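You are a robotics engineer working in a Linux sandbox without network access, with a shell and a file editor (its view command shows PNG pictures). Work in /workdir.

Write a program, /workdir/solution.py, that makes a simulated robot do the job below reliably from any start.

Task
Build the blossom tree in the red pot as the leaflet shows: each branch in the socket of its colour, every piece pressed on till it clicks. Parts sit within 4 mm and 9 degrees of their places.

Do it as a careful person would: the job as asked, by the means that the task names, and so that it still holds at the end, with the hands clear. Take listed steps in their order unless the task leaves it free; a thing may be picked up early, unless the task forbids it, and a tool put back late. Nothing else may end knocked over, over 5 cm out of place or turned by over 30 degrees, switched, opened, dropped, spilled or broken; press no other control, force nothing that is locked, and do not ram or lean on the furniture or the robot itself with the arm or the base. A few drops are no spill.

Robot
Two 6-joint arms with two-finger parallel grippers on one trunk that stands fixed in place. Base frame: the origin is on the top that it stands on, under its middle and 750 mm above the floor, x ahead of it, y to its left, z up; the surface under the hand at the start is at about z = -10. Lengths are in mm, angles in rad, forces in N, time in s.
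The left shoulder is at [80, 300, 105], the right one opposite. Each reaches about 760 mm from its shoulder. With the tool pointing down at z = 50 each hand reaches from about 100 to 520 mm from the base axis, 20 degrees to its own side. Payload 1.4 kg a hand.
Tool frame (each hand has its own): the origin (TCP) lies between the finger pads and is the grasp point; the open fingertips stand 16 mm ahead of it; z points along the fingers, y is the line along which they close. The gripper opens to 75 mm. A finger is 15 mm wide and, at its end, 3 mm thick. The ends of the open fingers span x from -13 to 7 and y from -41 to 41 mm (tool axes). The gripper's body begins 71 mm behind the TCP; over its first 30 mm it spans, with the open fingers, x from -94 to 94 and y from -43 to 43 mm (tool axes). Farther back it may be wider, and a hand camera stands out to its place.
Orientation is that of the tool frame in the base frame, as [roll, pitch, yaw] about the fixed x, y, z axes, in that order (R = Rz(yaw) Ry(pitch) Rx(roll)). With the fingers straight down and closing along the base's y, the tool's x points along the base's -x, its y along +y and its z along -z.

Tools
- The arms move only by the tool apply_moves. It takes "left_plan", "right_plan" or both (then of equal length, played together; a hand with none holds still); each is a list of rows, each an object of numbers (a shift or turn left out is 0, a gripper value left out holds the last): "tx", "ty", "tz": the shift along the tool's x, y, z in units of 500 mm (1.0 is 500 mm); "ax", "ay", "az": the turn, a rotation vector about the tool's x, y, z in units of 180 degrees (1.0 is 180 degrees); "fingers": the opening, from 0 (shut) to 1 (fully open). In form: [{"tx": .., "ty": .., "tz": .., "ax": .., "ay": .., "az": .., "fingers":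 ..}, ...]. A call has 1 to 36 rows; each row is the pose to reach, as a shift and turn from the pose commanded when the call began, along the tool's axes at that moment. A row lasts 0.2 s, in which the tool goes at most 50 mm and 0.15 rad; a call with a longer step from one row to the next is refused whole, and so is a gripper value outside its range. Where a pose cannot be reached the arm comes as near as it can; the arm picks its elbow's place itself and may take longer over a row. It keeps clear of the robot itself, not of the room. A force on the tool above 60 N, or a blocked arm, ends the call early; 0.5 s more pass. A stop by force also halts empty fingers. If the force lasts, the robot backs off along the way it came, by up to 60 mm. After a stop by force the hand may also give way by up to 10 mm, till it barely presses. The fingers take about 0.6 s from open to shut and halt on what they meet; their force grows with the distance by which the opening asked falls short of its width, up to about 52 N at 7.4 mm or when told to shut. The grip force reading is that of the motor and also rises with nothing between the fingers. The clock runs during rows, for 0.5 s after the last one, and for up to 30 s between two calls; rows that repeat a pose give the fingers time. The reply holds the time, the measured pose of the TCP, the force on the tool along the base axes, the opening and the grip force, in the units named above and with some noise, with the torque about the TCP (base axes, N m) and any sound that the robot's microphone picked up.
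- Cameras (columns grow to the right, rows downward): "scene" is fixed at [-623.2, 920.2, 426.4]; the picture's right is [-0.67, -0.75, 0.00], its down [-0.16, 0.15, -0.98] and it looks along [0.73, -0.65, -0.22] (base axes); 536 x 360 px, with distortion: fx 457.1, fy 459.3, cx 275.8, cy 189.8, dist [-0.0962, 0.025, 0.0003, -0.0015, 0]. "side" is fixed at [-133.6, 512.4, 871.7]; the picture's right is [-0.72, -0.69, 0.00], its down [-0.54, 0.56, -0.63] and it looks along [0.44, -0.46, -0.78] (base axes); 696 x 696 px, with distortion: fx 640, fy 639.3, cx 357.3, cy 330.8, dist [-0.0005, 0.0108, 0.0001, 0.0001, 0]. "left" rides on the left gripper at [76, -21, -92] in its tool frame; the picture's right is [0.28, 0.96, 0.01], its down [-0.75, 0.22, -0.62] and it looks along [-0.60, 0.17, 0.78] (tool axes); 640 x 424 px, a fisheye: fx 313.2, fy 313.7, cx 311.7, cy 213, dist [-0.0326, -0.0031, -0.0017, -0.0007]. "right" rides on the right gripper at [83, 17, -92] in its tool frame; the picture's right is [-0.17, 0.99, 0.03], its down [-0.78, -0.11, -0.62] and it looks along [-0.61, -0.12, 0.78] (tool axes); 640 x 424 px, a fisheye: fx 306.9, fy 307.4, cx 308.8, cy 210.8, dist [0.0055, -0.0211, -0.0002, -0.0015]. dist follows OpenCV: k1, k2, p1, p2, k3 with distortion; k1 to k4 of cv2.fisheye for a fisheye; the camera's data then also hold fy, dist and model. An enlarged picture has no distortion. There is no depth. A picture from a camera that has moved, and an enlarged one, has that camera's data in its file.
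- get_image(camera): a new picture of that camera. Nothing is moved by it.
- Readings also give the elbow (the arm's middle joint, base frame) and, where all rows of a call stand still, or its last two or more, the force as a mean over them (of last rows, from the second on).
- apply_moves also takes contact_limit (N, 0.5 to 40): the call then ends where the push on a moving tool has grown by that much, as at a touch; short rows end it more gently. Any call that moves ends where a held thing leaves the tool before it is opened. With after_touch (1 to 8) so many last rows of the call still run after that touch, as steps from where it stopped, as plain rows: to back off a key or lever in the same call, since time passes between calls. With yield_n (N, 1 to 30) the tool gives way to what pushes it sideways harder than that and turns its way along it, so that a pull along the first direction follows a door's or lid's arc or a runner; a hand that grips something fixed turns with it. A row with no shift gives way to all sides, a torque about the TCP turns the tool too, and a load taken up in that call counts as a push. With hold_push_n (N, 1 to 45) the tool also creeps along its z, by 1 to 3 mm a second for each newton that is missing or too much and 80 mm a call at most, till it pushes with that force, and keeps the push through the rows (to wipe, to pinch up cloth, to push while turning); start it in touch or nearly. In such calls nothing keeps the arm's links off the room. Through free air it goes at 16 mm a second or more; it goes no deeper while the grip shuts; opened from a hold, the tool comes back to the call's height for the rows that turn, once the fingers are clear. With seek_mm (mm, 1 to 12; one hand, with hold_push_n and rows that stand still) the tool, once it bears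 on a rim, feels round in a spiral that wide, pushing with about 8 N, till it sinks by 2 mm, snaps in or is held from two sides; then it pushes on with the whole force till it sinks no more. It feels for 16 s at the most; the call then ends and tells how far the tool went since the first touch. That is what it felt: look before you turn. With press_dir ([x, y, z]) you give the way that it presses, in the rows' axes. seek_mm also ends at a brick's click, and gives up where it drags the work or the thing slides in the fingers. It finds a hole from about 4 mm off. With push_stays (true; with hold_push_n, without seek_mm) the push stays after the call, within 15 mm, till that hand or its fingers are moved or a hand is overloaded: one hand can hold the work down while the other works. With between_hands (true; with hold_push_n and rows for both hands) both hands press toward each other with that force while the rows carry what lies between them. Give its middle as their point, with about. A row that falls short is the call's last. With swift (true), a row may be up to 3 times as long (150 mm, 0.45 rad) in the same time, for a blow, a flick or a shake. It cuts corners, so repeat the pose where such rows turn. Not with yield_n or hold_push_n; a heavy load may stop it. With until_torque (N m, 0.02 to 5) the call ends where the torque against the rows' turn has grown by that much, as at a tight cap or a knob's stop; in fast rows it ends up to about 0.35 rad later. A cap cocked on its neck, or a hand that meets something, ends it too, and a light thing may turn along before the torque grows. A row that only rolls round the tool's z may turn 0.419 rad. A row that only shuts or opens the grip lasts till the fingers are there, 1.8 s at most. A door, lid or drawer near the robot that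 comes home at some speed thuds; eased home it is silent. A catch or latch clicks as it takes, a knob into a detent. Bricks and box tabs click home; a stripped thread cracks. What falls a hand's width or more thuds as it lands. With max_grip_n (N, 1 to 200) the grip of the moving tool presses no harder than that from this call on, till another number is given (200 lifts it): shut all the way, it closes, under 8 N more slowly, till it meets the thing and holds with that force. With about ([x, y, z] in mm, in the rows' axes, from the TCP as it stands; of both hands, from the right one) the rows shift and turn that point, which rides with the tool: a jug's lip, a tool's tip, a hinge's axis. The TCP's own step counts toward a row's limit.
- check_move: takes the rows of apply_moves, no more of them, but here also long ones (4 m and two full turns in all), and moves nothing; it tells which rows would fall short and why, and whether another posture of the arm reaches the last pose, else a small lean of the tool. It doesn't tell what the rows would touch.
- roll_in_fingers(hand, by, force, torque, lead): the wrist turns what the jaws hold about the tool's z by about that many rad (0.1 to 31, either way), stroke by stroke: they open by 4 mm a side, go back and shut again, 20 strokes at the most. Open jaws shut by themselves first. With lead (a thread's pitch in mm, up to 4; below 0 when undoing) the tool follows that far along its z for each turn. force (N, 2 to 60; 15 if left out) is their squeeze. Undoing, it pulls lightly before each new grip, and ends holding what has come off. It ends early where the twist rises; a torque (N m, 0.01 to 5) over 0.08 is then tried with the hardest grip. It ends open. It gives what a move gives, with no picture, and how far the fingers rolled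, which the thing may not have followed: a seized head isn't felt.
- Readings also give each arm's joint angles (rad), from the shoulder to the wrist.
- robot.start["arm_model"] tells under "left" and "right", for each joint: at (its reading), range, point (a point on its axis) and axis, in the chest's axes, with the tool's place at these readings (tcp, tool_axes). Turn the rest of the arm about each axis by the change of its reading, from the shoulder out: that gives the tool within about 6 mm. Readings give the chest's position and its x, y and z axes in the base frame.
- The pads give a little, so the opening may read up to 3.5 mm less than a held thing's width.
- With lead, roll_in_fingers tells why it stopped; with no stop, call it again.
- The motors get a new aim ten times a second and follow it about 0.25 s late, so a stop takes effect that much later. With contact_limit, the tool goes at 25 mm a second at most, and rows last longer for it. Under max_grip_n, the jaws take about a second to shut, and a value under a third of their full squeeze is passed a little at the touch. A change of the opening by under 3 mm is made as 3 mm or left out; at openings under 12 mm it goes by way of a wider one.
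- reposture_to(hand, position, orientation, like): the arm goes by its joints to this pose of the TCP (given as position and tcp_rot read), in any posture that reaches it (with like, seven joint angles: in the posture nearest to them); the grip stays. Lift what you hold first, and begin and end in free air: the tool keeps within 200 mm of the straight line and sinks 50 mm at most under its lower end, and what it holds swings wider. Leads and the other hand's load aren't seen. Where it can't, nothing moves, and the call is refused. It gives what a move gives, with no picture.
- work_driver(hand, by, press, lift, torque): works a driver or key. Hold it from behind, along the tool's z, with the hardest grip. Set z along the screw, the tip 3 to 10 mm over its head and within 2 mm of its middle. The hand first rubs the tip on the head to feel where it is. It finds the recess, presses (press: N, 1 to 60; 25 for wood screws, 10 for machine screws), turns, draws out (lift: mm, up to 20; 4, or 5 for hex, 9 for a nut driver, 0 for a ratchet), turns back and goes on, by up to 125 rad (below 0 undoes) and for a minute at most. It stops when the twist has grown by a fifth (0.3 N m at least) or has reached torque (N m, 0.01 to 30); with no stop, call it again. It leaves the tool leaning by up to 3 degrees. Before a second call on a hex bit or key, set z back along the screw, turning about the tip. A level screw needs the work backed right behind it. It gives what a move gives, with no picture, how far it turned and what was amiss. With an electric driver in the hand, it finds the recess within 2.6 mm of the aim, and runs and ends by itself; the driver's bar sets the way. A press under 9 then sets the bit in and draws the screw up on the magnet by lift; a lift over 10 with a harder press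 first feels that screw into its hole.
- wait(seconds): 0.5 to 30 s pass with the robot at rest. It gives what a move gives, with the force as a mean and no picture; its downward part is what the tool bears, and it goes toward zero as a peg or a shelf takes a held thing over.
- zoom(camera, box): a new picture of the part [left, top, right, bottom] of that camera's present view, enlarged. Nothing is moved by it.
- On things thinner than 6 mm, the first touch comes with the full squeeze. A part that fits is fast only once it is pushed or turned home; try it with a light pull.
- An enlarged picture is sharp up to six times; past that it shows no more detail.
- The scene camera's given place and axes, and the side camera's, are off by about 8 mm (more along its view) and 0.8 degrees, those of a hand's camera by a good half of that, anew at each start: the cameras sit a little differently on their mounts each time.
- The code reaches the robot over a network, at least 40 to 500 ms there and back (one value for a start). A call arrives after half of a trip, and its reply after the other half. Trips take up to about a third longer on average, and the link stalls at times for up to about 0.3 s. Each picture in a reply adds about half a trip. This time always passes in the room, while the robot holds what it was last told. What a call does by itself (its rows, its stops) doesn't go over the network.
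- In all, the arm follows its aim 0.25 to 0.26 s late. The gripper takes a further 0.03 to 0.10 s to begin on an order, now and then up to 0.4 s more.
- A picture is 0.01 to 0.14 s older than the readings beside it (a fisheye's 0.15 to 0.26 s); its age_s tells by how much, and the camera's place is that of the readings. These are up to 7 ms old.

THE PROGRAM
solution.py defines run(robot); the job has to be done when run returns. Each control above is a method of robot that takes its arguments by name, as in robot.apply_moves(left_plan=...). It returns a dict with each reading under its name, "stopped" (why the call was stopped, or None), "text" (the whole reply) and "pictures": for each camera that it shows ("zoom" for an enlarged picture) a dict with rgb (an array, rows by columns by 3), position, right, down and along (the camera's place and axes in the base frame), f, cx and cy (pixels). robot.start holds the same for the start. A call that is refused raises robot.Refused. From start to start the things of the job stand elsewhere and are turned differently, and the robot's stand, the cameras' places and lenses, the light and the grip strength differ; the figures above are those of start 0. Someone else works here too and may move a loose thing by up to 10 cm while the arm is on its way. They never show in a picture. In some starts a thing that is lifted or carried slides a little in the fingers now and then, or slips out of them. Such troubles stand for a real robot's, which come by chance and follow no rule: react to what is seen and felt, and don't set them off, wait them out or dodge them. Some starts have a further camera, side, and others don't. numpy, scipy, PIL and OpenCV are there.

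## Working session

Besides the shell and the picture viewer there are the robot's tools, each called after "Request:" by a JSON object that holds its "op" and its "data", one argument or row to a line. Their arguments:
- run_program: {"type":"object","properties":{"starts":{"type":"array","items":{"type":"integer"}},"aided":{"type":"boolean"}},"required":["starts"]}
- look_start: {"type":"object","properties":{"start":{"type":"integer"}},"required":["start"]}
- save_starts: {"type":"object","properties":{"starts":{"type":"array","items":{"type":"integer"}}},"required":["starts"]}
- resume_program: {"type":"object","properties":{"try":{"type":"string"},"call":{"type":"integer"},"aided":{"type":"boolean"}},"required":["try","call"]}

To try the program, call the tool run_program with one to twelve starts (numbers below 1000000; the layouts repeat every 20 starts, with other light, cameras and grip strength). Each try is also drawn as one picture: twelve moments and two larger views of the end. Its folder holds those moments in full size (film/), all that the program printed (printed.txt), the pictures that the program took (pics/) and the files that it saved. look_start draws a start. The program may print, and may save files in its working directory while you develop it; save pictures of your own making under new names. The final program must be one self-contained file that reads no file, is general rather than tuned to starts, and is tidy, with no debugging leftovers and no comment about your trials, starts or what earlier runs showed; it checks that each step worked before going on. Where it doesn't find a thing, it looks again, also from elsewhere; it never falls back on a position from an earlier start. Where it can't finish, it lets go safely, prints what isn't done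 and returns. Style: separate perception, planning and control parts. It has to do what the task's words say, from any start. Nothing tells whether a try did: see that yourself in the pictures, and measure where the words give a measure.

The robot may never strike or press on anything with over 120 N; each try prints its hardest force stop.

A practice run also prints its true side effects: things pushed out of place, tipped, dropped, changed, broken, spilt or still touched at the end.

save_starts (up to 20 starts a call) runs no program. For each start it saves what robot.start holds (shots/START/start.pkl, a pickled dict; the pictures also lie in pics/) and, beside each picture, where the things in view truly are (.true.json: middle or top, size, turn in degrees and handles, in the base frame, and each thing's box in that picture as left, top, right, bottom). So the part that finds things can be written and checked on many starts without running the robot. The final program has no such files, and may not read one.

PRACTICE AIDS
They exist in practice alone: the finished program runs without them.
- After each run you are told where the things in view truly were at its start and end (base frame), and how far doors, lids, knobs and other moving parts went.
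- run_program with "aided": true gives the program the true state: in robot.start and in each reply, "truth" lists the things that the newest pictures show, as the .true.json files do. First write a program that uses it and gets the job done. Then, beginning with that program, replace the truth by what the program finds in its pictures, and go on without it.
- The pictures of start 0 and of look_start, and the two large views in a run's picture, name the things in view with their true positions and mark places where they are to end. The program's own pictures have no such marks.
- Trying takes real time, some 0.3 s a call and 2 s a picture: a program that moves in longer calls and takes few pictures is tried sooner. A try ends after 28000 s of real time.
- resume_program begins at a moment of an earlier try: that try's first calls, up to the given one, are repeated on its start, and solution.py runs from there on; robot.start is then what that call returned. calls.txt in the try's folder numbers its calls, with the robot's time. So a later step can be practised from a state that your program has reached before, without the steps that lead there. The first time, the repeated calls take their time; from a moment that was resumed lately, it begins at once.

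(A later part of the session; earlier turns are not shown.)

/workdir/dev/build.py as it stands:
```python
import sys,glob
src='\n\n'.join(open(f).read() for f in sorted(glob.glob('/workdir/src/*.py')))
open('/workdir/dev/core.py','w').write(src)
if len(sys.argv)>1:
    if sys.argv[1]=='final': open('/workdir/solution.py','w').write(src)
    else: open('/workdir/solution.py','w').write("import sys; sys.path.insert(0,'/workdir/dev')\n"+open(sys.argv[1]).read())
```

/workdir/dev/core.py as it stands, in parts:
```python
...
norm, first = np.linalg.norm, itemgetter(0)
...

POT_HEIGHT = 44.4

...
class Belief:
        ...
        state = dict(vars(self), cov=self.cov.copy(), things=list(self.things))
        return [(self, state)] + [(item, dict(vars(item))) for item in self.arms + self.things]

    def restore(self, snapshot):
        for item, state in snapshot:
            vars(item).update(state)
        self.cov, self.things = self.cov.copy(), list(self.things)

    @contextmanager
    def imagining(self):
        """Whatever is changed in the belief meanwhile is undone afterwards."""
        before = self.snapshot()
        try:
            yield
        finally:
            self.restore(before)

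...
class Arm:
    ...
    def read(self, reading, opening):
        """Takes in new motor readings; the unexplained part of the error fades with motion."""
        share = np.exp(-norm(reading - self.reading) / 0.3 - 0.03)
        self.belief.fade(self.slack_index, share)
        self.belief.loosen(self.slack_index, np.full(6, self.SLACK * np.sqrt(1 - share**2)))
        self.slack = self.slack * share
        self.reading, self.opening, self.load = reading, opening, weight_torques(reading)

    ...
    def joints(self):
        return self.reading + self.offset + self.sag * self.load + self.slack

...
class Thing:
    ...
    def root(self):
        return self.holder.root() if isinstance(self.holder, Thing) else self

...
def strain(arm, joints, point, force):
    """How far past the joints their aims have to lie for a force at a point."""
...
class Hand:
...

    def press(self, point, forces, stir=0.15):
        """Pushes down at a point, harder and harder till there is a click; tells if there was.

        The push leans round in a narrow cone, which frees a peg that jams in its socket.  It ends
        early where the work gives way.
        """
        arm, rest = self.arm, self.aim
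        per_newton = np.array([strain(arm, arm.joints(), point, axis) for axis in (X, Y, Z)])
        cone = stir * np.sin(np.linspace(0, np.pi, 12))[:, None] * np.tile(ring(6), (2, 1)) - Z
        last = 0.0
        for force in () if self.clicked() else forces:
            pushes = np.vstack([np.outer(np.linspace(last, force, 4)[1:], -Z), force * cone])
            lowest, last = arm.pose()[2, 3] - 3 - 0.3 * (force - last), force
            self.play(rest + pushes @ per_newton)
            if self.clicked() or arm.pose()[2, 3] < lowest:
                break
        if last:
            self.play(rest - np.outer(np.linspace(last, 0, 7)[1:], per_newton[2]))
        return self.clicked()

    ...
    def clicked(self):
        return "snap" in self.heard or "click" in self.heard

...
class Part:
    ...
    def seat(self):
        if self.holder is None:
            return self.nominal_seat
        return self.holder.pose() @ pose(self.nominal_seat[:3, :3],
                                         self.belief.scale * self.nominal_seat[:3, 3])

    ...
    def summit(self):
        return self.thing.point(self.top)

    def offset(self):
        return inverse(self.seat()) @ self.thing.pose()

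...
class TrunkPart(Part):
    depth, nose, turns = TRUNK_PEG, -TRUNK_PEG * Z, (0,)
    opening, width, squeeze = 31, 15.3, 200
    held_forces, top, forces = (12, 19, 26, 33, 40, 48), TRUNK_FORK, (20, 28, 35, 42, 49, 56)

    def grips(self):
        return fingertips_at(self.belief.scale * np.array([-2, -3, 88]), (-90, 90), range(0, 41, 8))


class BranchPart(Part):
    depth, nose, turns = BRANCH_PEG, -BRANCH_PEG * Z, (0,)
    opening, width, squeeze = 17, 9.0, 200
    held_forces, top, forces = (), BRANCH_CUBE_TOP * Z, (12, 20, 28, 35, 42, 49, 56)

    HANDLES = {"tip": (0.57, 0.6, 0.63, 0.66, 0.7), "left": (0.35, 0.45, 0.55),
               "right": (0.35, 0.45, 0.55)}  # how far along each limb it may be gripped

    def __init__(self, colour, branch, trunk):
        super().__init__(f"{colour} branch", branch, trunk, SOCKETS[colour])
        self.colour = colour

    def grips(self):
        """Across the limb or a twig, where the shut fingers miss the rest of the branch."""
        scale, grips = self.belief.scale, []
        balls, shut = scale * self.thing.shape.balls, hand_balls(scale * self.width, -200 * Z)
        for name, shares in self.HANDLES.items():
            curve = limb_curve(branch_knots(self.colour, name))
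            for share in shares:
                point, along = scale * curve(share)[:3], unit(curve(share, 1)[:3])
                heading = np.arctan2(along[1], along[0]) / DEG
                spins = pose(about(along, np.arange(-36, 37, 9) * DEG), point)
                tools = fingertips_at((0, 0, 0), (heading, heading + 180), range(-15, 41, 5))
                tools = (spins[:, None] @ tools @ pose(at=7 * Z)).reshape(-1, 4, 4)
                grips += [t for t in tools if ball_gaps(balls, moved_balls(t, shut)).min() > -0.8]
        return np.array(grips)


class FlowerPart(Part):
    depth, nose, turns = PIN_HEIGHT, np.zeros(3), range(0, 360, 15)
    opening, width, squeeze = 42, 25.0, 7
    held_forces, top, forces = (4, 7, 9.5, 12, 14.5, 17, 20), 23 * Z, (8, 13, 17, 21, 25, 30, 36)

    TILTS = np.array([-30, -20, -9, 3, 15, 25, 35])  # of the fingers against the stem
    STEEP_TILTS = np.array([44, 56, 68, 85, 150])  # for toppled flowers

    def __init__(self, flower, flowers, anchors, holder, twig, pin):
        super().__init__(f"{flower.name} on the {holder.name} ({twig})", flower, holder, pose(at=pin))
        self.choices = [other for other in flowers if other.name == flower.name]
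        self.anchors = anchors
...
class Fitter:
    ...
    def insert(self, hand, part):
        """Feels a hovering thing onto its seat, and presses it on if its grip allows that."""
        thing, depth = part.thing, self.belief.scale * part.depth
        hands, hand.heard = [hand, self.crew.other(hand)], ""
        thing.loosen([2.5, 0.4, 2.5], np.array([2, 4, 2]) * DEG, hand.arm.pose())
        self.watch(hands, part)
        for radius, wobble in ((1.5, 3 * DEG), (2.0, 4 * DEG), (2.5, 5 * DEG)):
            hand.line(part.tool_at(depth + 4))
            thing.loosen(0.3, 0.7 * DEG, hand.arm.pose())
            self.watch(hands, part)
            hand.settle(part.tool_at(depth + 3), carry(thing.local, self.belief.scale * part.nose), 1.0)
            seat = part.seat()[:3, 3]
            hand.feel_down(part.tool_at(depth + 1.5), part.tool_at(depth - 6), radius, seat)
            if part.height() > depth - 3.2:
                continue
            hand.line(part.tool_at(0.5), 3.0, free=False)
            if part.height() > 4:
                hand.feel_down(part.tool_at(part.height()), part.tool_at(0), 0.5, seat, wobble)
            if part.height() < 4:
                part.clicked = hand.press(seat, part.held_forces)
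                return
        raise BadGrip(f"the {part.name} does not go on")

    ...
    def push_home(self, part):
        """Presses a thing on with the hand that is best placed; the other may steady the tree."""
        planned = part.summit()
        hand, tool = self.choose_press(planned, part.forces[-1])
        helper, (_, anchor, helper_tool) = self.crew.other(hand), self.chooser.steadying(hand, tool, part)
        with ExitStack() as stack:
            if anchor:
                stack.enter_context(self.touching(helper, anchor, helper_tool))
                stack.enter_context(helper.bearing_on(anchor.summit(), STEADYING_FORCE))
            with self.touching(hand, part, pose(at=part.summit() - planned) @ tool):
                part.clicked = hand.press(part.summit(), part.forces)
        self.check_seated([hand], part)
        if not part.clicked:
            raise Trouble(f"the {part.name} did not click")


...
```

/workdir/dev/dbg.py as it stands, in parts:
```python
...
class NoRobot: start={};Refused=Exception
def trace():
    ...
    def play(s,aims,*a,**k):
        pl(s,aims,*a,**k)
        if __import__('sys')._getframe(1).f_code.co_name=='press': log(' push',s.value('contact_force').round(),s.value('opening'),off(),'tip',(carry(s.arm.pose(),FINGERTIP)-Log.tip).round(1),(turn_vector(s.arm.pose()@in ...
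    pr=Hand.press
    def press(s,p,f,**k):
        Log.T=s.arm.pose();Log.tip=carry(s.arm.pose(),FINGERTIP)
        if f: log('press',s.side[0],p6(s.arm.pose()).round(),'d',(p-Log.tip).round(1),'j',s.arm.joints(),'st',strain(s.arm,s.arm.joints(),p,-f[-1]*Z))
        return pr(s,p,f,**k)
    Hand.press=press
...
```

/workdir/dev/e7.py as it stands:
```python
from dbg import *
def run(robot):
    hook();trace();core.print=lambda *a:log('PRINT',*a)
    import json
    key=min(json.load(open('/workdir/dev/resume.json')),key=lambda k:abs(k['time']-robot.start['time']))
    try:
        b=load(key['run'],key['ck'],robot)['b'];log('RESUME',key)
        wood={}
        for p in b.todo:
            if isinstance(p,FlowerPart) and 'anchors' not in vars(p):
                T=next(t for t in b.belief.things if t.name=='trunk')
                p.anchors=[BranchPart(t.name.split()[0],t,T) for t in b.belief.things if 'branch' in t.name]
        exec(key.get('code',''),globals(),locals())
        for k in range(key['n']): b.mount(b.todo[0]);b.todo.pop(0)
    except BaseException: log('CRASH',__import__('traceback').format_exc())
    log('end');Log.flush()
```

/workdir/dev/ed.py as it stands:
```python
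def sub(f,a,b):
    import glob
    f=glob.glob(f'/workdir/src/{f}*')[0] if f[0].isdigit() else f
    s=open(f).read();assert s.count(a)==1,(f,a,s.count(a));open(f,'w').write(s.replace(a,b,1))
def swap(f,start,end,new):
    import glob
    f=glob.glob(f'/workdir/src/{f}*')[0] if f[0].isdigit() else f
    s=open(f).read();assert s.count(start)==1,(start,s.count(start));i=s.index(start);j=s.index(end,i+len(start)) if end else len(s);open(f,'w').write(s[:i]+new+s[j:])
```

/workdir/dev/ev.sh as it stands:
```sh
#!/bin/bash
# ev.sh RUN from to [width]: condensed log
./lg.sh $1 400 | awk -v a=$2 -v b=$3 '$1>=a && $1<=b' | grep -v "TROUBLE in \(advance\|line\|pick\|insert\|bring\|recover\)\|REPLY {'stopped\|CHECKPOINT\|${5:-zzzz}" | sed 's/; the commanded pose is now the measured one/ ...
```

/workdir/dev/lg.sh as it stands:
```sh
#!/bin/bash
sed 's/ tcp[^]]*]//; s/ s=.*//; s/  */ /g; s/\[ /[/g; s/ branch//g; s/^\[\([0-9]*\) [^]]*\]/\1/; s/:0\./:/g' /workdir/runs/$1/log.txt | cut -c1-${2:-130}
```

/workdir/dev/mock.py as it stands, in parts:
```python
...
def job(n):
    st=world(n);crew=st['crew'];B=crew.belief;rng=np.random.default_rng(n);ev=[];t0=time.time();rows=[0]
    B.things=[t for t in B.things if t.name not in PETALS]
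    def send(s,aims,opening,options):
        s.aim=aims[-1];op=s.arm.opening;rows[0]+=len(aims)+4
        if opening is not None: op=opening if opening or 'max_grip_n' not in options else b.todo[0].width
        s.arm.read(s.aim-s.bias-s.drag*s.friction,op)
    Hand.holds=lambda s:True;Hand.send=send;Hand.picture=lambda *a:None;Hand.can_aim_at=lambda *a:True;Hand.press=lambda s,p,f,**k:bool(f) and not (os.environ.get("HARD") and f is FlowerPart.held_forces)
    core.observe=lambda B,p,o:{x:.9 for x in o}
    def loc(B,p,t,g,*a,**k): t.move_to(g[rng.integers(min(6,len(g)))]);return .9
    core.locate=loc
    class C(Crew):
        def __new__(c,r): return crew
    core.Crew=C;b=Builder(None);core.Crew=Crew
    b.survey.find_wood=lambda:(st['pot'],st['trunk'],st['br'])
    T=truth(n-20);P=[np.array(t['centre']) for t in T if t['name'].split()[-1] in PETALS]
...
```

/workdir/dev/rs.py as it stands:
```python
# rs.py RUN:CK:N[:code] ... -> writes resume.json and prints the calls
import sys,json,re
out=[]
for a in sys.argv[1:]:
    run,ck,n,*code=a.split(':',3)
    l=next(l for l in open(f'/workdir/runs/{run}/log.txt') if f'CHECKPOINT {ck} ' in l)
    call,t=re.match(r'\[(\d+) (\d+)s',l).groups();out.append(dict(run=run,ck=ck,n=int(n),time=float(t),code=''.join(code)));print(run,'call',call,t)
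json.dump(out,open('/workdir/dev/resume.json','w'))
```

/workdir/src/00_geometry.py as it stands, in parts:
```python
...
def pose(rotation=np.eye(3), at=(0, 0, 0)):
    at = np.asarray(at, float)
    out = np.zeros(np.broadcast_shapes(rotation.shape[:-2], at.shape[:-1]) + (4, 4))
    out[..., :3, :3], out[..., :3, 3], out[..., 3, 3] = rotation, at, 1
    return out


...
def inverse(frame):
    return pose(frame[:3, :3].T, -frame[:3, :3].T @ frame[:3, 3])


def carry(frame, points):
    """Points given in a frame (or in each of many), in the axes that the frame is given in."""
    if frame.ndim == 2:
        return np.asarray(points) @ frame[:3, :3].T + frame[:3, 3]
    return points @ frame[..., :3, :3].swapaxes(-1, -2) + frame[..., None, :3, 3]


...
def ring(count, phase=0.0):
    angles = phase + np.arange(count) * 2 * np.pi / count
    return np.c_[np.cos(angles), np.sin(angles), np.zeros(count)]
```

```bash
cd /workdir/dev; cat > q.py <<'E'
from ed import *
swap('50','    def press(self','    @contextmanager','''    def press(self, point, forces, give, slant=np.zeros(3), stir=0.15):
        """Pushes down at a point, harder and harder till there is a click; tells if there was.

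        The push leans round in a narrow cone, which frees a peg that jams in its socket.  It ends
        early where the work yields by more than a given way under one of the forces.
        """
        arm, rest = self.arm, self.aim
        per_newton = np.array([strain(arm, arm.joints(), point, axis) for axis in (X, Y, Z)])
        cone = stir * np.sin(np.linspace(0, np.pi, 12))[:, None] * np.tile(ring(6), (2, 1))
        last, way = 0.0, slant - Z
        for force in () if self.clicked() else forces:
            pushes = np.vstack([np.outer(np.linspace(last, force, 4)[1:], way), force * (way + cone)])
            before, allowed, last = arm.pose(), give if last else 8.0, force
            self.play(rest + pushes @ per_newton)
            if self.clicked() or norm((arm.pose() - before)[:3, 3]) > allowed:
                break
        if last:
            self.play(rest + np.outer(np.linspace(last, 0, 7)[1:], way) @ per_newton)
        return self.clicked()

''')
sub('20','POT_HEIGHT = 44.4','POT_HEIGHT, POT_FOOT = 44.4, np.array([40, 56, 0])  # the foot reaches at least so far')
sub('70','''    def offset(self):''','''    def slant(self):
        """How a push on the part has to lean towards the pot's foot so as not to tip the pot."""
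        pot, foot = self.holder.root().pose(), self.belief.scale * POT_FOOT
        point = carry(inverse(pot), self.seat()[:3, 3]) + POT_HEIGHT * Z
        slant = pot[:3, :3] @ (np.clip(point, -foot, foot) - point) / point[2] + Z
        return slant / max(1, norm(slant) / 0.3)

    def offset(self):''')
sub('70','opening, width, squeeze = 31, 15.3, 200','opening, width, squeeze, give = 31, 15.3, 200, 10')
sub('70','opening, width, squeeze = 17, 9.0, 200','opening, width, squeeze, give = 17, 9.0, 200, 10')
sub('70','opening, width, squeeze = 42, 25.0, 7','opening, width, squeeze, give = 42, 25.0, 7, 2.5')
sub('70','(4, 7, 9.5, 12, 14.5, 17, 20)','range(4, 21, 2)')
sub('70','hand.press(seat, part.held_forces)','hand.press(seat, part.held_forces, part.give, part.slant())')
sub('70','''        pot, foot = self.holder.root()''','''        if self.holder is None:
            return 0 * Z
        pot, foot = self.holder.root()''')
sub('70','hand.press(part.summit(), part.forces)','hand.press(part.summit(), part.forces, *(\n                    (10,) if anchor else (part.give, part.slant())))')
s=open('dbg.py').read().replace('def press(s,p,f,**k)','def press(s,p,f,*a,**k)').replace('pr(s,p,f,**k)','pr(s,p,f,*a,**k)').replace("'j',s.arm.joints(),","a,");open('dbg.py','w').write(s)
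sub('mock.py','lambda s,p,f,**k','lambda s,p,f,*a')
E
python3 q.py; python3 rs.py 040_start7:5:6; python3 build.py e7.py; head -3 ../runs/040_start7/calls.txt; tail -1 ../runs/040_start7/calls.txt
```

```text
040_start7 call 59 634
1 0.1 s get_image
2 0.3 s get_image
3 2.6 s apply_moves
455 1073.8 s zoom
```

Request:
{"op": "resume_program", "data": {
  "try": "040_start7",
  "call": 278
}}

```text
start 7: the program ran to its end; ended at 1405 s after 325 calls; force stops 0; side effects: none; picture: runs/042_start7/film.png
truly, at the start (base frame, mm): tree trunk middle [417.0, 42.0, 88.0], turned -101.0 degrees; red banded branch middle [338.0, 340.0, 42.0], turned -73.0 degrees; blue banded branch middle [409.0, 192.0, 42.0], turned 54.0 degrees; white banded branch middle [436.0, 329.0, 42.0], turned -149.0 degrees; green banded branch middle [315.0, 218.0, 42.0], turned 127.0 degrees; yellow blossom middle [235.0, -190.0, 22.0], turned -100.0 degrees; yellow blossom middle [213.0, -370.0, 22.0], turned -113.0 degrees; yellow blossom middle [271.0, -266.0, 22.0], turned -108.0 degrees; yellow blossom middle [347.0, -266.0, 22.0], turned -88.0 degrees; green leaf sprig middle [285.0, -215.0, 22.0], turned -93.0 degrees; yellow blossom middle [219.0, -265.0, 22.0], turned -96.0 degrees; yellow blossom middle [345.0, -326.0, 22.0], turned -93.0 degrees; green leaf sprig middle [258.0, -443.0, 22.0], turned -104.0 degrees; yellow blossom middle [341.0, -215.0, 22.0], turned -116.0 degrees; yellow blossom middle [198.0, -315.0, 22.0], turned -92.0 degrees; green leaf sprig middle [308.0, -375.0, 22.0], turned -98.0 degrees
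truly, at the end (base frame, mm): tree trunk middle [304.0, 24.0, 110.0], turned -98.0 degrees; red banded branch middle [250.0, -44.0, 108.0], turned -100.0 degrees; blue banded branch middle [275.0, 102.0, 118.0], turned -98.0 degrees; white banded branch middle [348.0, -35.0, 135.0], turned -100.0 degrees; green banded branch middle [360.0, 66.0, 145.0], turned -98.0 degrees; yellow blossom middle [259.0, 152.0, 150.0], turned 5.0 degrees; yellow blossom middle [213.0, -370.0, 22.0], turned -113.0 degrees; yellow blossom middle [271.0, -266.0, 22.0], turned -108.0 degrees; yellow blossom middle [272.0, -61.0, 146.0], turned -16.0 degrees; green leaf sprig middle [285.0, -215.0, 22.0], turned -93.0 degrees; yellow blossom middle [219.0, -265.0, 22.0], turned -96.0 degrees; yellow blossom middle [216.0, -88.0, 140.0], turned -90.0 degrees; green leaf sprig middle [303.0, 112.0, 144.0], turned -52.0 degrees; yellow blossom middle [248.0, 94.0, 157.0], turned -154.0 degrees; yellow blossom middle [198.0, -315.0, 22.0], turned -92.0 degrees; green leaf sprig middle [225.0, -28.0, 134.0], turned -92.0 degrees
```

```bash
cd /workdir/dev; ./ev.sh 042_start7 0 325 190 | grep "PART\|push\|press\|PRINT\|REPLY\|steady\|RELAY" | sed 's/off\[[^]]*\] tip/tip/; s/local.*//; s/\] \[[^]]*\] oth/] /; s/array//; s/ d \[[^]]*\]//; s/ st \[.*//'
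```

```text
0 PART 5 sprig red (right)
19 press r [204. -20. 146. 179. 15. -131.] (2.5, ([0.2 , -0.03, -0. ]))
20 push [-1. 2. 6.] 29.9 tip [1.5 -0.6 -0.5]  0.1
21 push [-2. -2. 5.] 29.9 tip [1.9 -1. -0.8]  0.9
22 push [-0. 2. 10.] 29.9 tip [4.3 -0.6 -0.9]  0.6
23 push [-1. 1. 11.] 29.9 tip [6.2 -1.1 -1.3]  0.6
24 REPLY {'heard': 'snap'}
24 push [-1. 2. 13.] 29.9 tip [7.5 -0.9 -2.2]  1.4
25 push [0. -3. -2.] 29.9 tip [6. 0.1 -1. ]  0.2
29 PART 6 bl red (left)
49 press r [254. -58. 157. 179. 25. -128.] (2.5, ([0.04, 0.21, 0. ]))
50 push [-2. -2. 2.] 29.9 tip [0.6 -0.2 -0.6]  0.7
51 push [1. 1. 9.] 29.9 tip [1.8 1.8 -0.8]  0.6
52 push [-2. -3. 6.] 29.9 tip [2. 2.7 -1.4]  1.9
53 push [-2. -1. 8.] 29.9 tip [3. 5.4 -1.7]  1.6
54 push [-0. -0. 2.] 29.9 tip [4.1 5.2 -0.3]  1.8
60 choose_press right
60 steadying 0.61 green
74 press r [261. -50. 175. 180. 20. -130.] (10,)
75 push [2. 2. 11.] 0.0 tip [-0.6 -0.3 -1.5]  16.2
76 push [-1. -1. 10.] 0.0 tip [-1. -0.4 -2.3]  17.9
77 push [-0. -0. 16.] 0.0 tip [-1. -0.9 -3.1]  16.6
78 push [-1. -1. 19.] 0.0 tip [-2.3 -1.5 -3.7]  15.6
79 push [0. -1. 22.] 0.0 tip [-3.4 -2.7 -7.5]  17.4
80 REPLY {'heard': 'snap'}
80 push [1. -0. 25.] 0.0 tip [-4.1 -2.9 -10.2]  16.1
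81 push [0. -2. 1.] 0.0 tip [-0.8 0.4 -1.2]  16.7
87 push_home DONE off[0.1 0.3 0.9 -0.3 0.4 -0.4] True 
87 PART 7 bl red (tip)
107 press r [203. -75. 150. 179. 15. -130.] (2.5, ([0.16, 0.25, -0. ]))
108 push [-1. -4. 3.] 29.9 tip [0.5 0.7 -0.3]  0.5
109 push [-0. -3. 6.] 29.9 tip [2.4 4.8 -0.4]  1.3
110 push [0. -0. 1.] 29.9 tip [2.1 4.4 0.2]  2.1
116 choose_press right
116 steadying 0.68 green
128 press r [207. -69. 169. 180. 20. -120.] (10,)
129 push [-1. -1. 7.] 0.0 tip [-0.4 -0.7 -1.1]  19.1
130 push [-1. 1. 12.] 0.0 tip [-0.4 -1.5 -2. ]  19.0
131 push [2. 0. 17.] 0.0 tip [-0.6 -1.5 -2.7]  17.3
132 push [-1. -1. 19.] 0.0 tip [-1. -2.1 -4.6]  17.7
133 REPLY {'heard': 'snap'}
133 push [-0. 1. 21.] 0.0 tip [-1.8 -3.7 -8. ]  18.2
134 push [-0. 2. 2.] 0.0 tip [0.3 -0.4 -1.1]  17.8
140 push_home DONE off[-0.3 -0.2 0.8 -0.5 -0.1 0.8] True 
140 PART 8 sprig blue (right)
162 press r [300. 121. 155. 180. 35. -123.] (2.5, ([-0.04, -0.21, 0. ]))
163 push [-1. -1. 4.] 30.2 tip [0.2 -0.7 -2.7]  1.7
164 push [-1. -1. 5.] 30.2 tip [0.4 -1.2 -3.4]  0.5
165 push [2. 4. 11.] 30.2 tip [0.5 -1.9 -3.8]  1.3
166 REPLY {'heard': 'snap'}
166 push [-2. -0. 9.] 30.2 tip [-1. -5.6 -6.1]  1.1
167 push [-3. -5. -3.] 30.2 tip [0.8 -3.2 -2.8]  0.8
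171 PART 9 bl blue (left)
200 PRINT bl blue (left): the bl on the blue (left) does not go on
210 press r [160. 76. 21. 180. 35. -91.] (2.5, ([0., 0., 0.]))
211 push [-1. -1. 1.] 27.5 tip [-0.6 -1. -1.4]  -1.4
212 push [-1. -1. -1.] 27.5 tip [-0.6 -0.2 -1.1]  -1.5
237 press r [247. 106. 171. 180. 24. -120.] (2.5, ([0.11, -0.04, -0. ]))
238 push [0. 0. 2.] 29.9 tip [0.3 -0.4 -3.2]  0.3
239 push [-1. -2. 3.] 29.9 tip [0.8 -0.8 -3.7]  -0.1
240 push [0. 0. 8.] 29.9 tip [1.1 -1. -4. ]  0.9
241 push [0. 3. 11.] 29.9 tip [1.1 -1.2 -4.3]  -0.3
242 push [-1. 3. 13.] 29.9 tip [1.1 -1.4 -5. ]  1.1
243 push [-2. -2. 9.] 29.9 tip [2. -1.9 -5.5]  -0.2
244 push [-1. -3. 12.] 29.9 tip [4. -2.6 -6.2]  1.0
245 REPLY {'heard': 'snap'}
245 push [-3. -2. 14.] 29.9 tip [4.2 -3.6 -7.5]  0.5
246 push [-0. -3. -3.] 29.9 tip [3.4 -0.8 -3.7]  1.4
250 PART 10 bl blue (tip)
269 press r [267. 161. 160. -178. 35. -104.] (2.5, ([0. , -0.3, -0. ]))
270 push [-1. -2. 2.] 29.9 tip [0.9 -2.4 -1.8]  1.0
271 push [-0. -2. 4.] 29.9 tip [0.1 -3.1 -2.5]  1.0
272 push [0. -1. 6.] 29.9 tip [-0.6 -5.2 -3.2]  1.3
273 push [-0. 2. 12.] 29.9 tip [-1.8 -9.9 -4. ]  1.6
274 push [-2. -4. -1.] 29.9 tip [-0.6 -5.7 -0.4]  1.3
280 choose_press right
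280 steadying 0.00 None
289 press r [268. 155. 179. 166. 29. -147.] (2.5, ([0.01, -0.3 , -0. ]))
290 push [-2. -1. 5.] 0.0 tip [-1.9 -5.9 -3.2]  -0.4
291 push [-1. 1. 13.] 0.0 tip [-4.4 -14.3 -5.1]  -0.7
292 push [1. -1. -0.] 0.0 tip [-1.3 -2.2 4.1]  -0.9
295 TROUBLE in push_home the bl blue (tip) did not click
295 PRINT bl blue (tip): the bl on the blue (tip) did not click
302 choose_press left
302 steadying 0.69 white
313 press l [264. 147. 179. 180. 21. 140.] (10,)
314 push [-0. 0. 9.] 0.0 tip [-0.4 0.4 -1. ]  16.9
315 push [-0. 2. 12.] 0.0 tip [-0.6 1. -1.8]  16.0
316 push [-2. 0. 16.] 0.0 tip [-0.6 1. -3.3]  15.6
317 push [1. -1. 20.] 0.0 tip [-1. 1.9 -4.5]  16.3
318 REPLY {'heard': 'snap'}
318 push [2. -2. 22.] 0.0 tip [-3. 2.1 -7.8]  16.2
319 push [2. -1. 4.] 0.0 tip [-0.5 -0.6 -1.5]  17.2
325 push_home DONE off[0.5 0.1 0.7 0. 0. -3.9] True 
```

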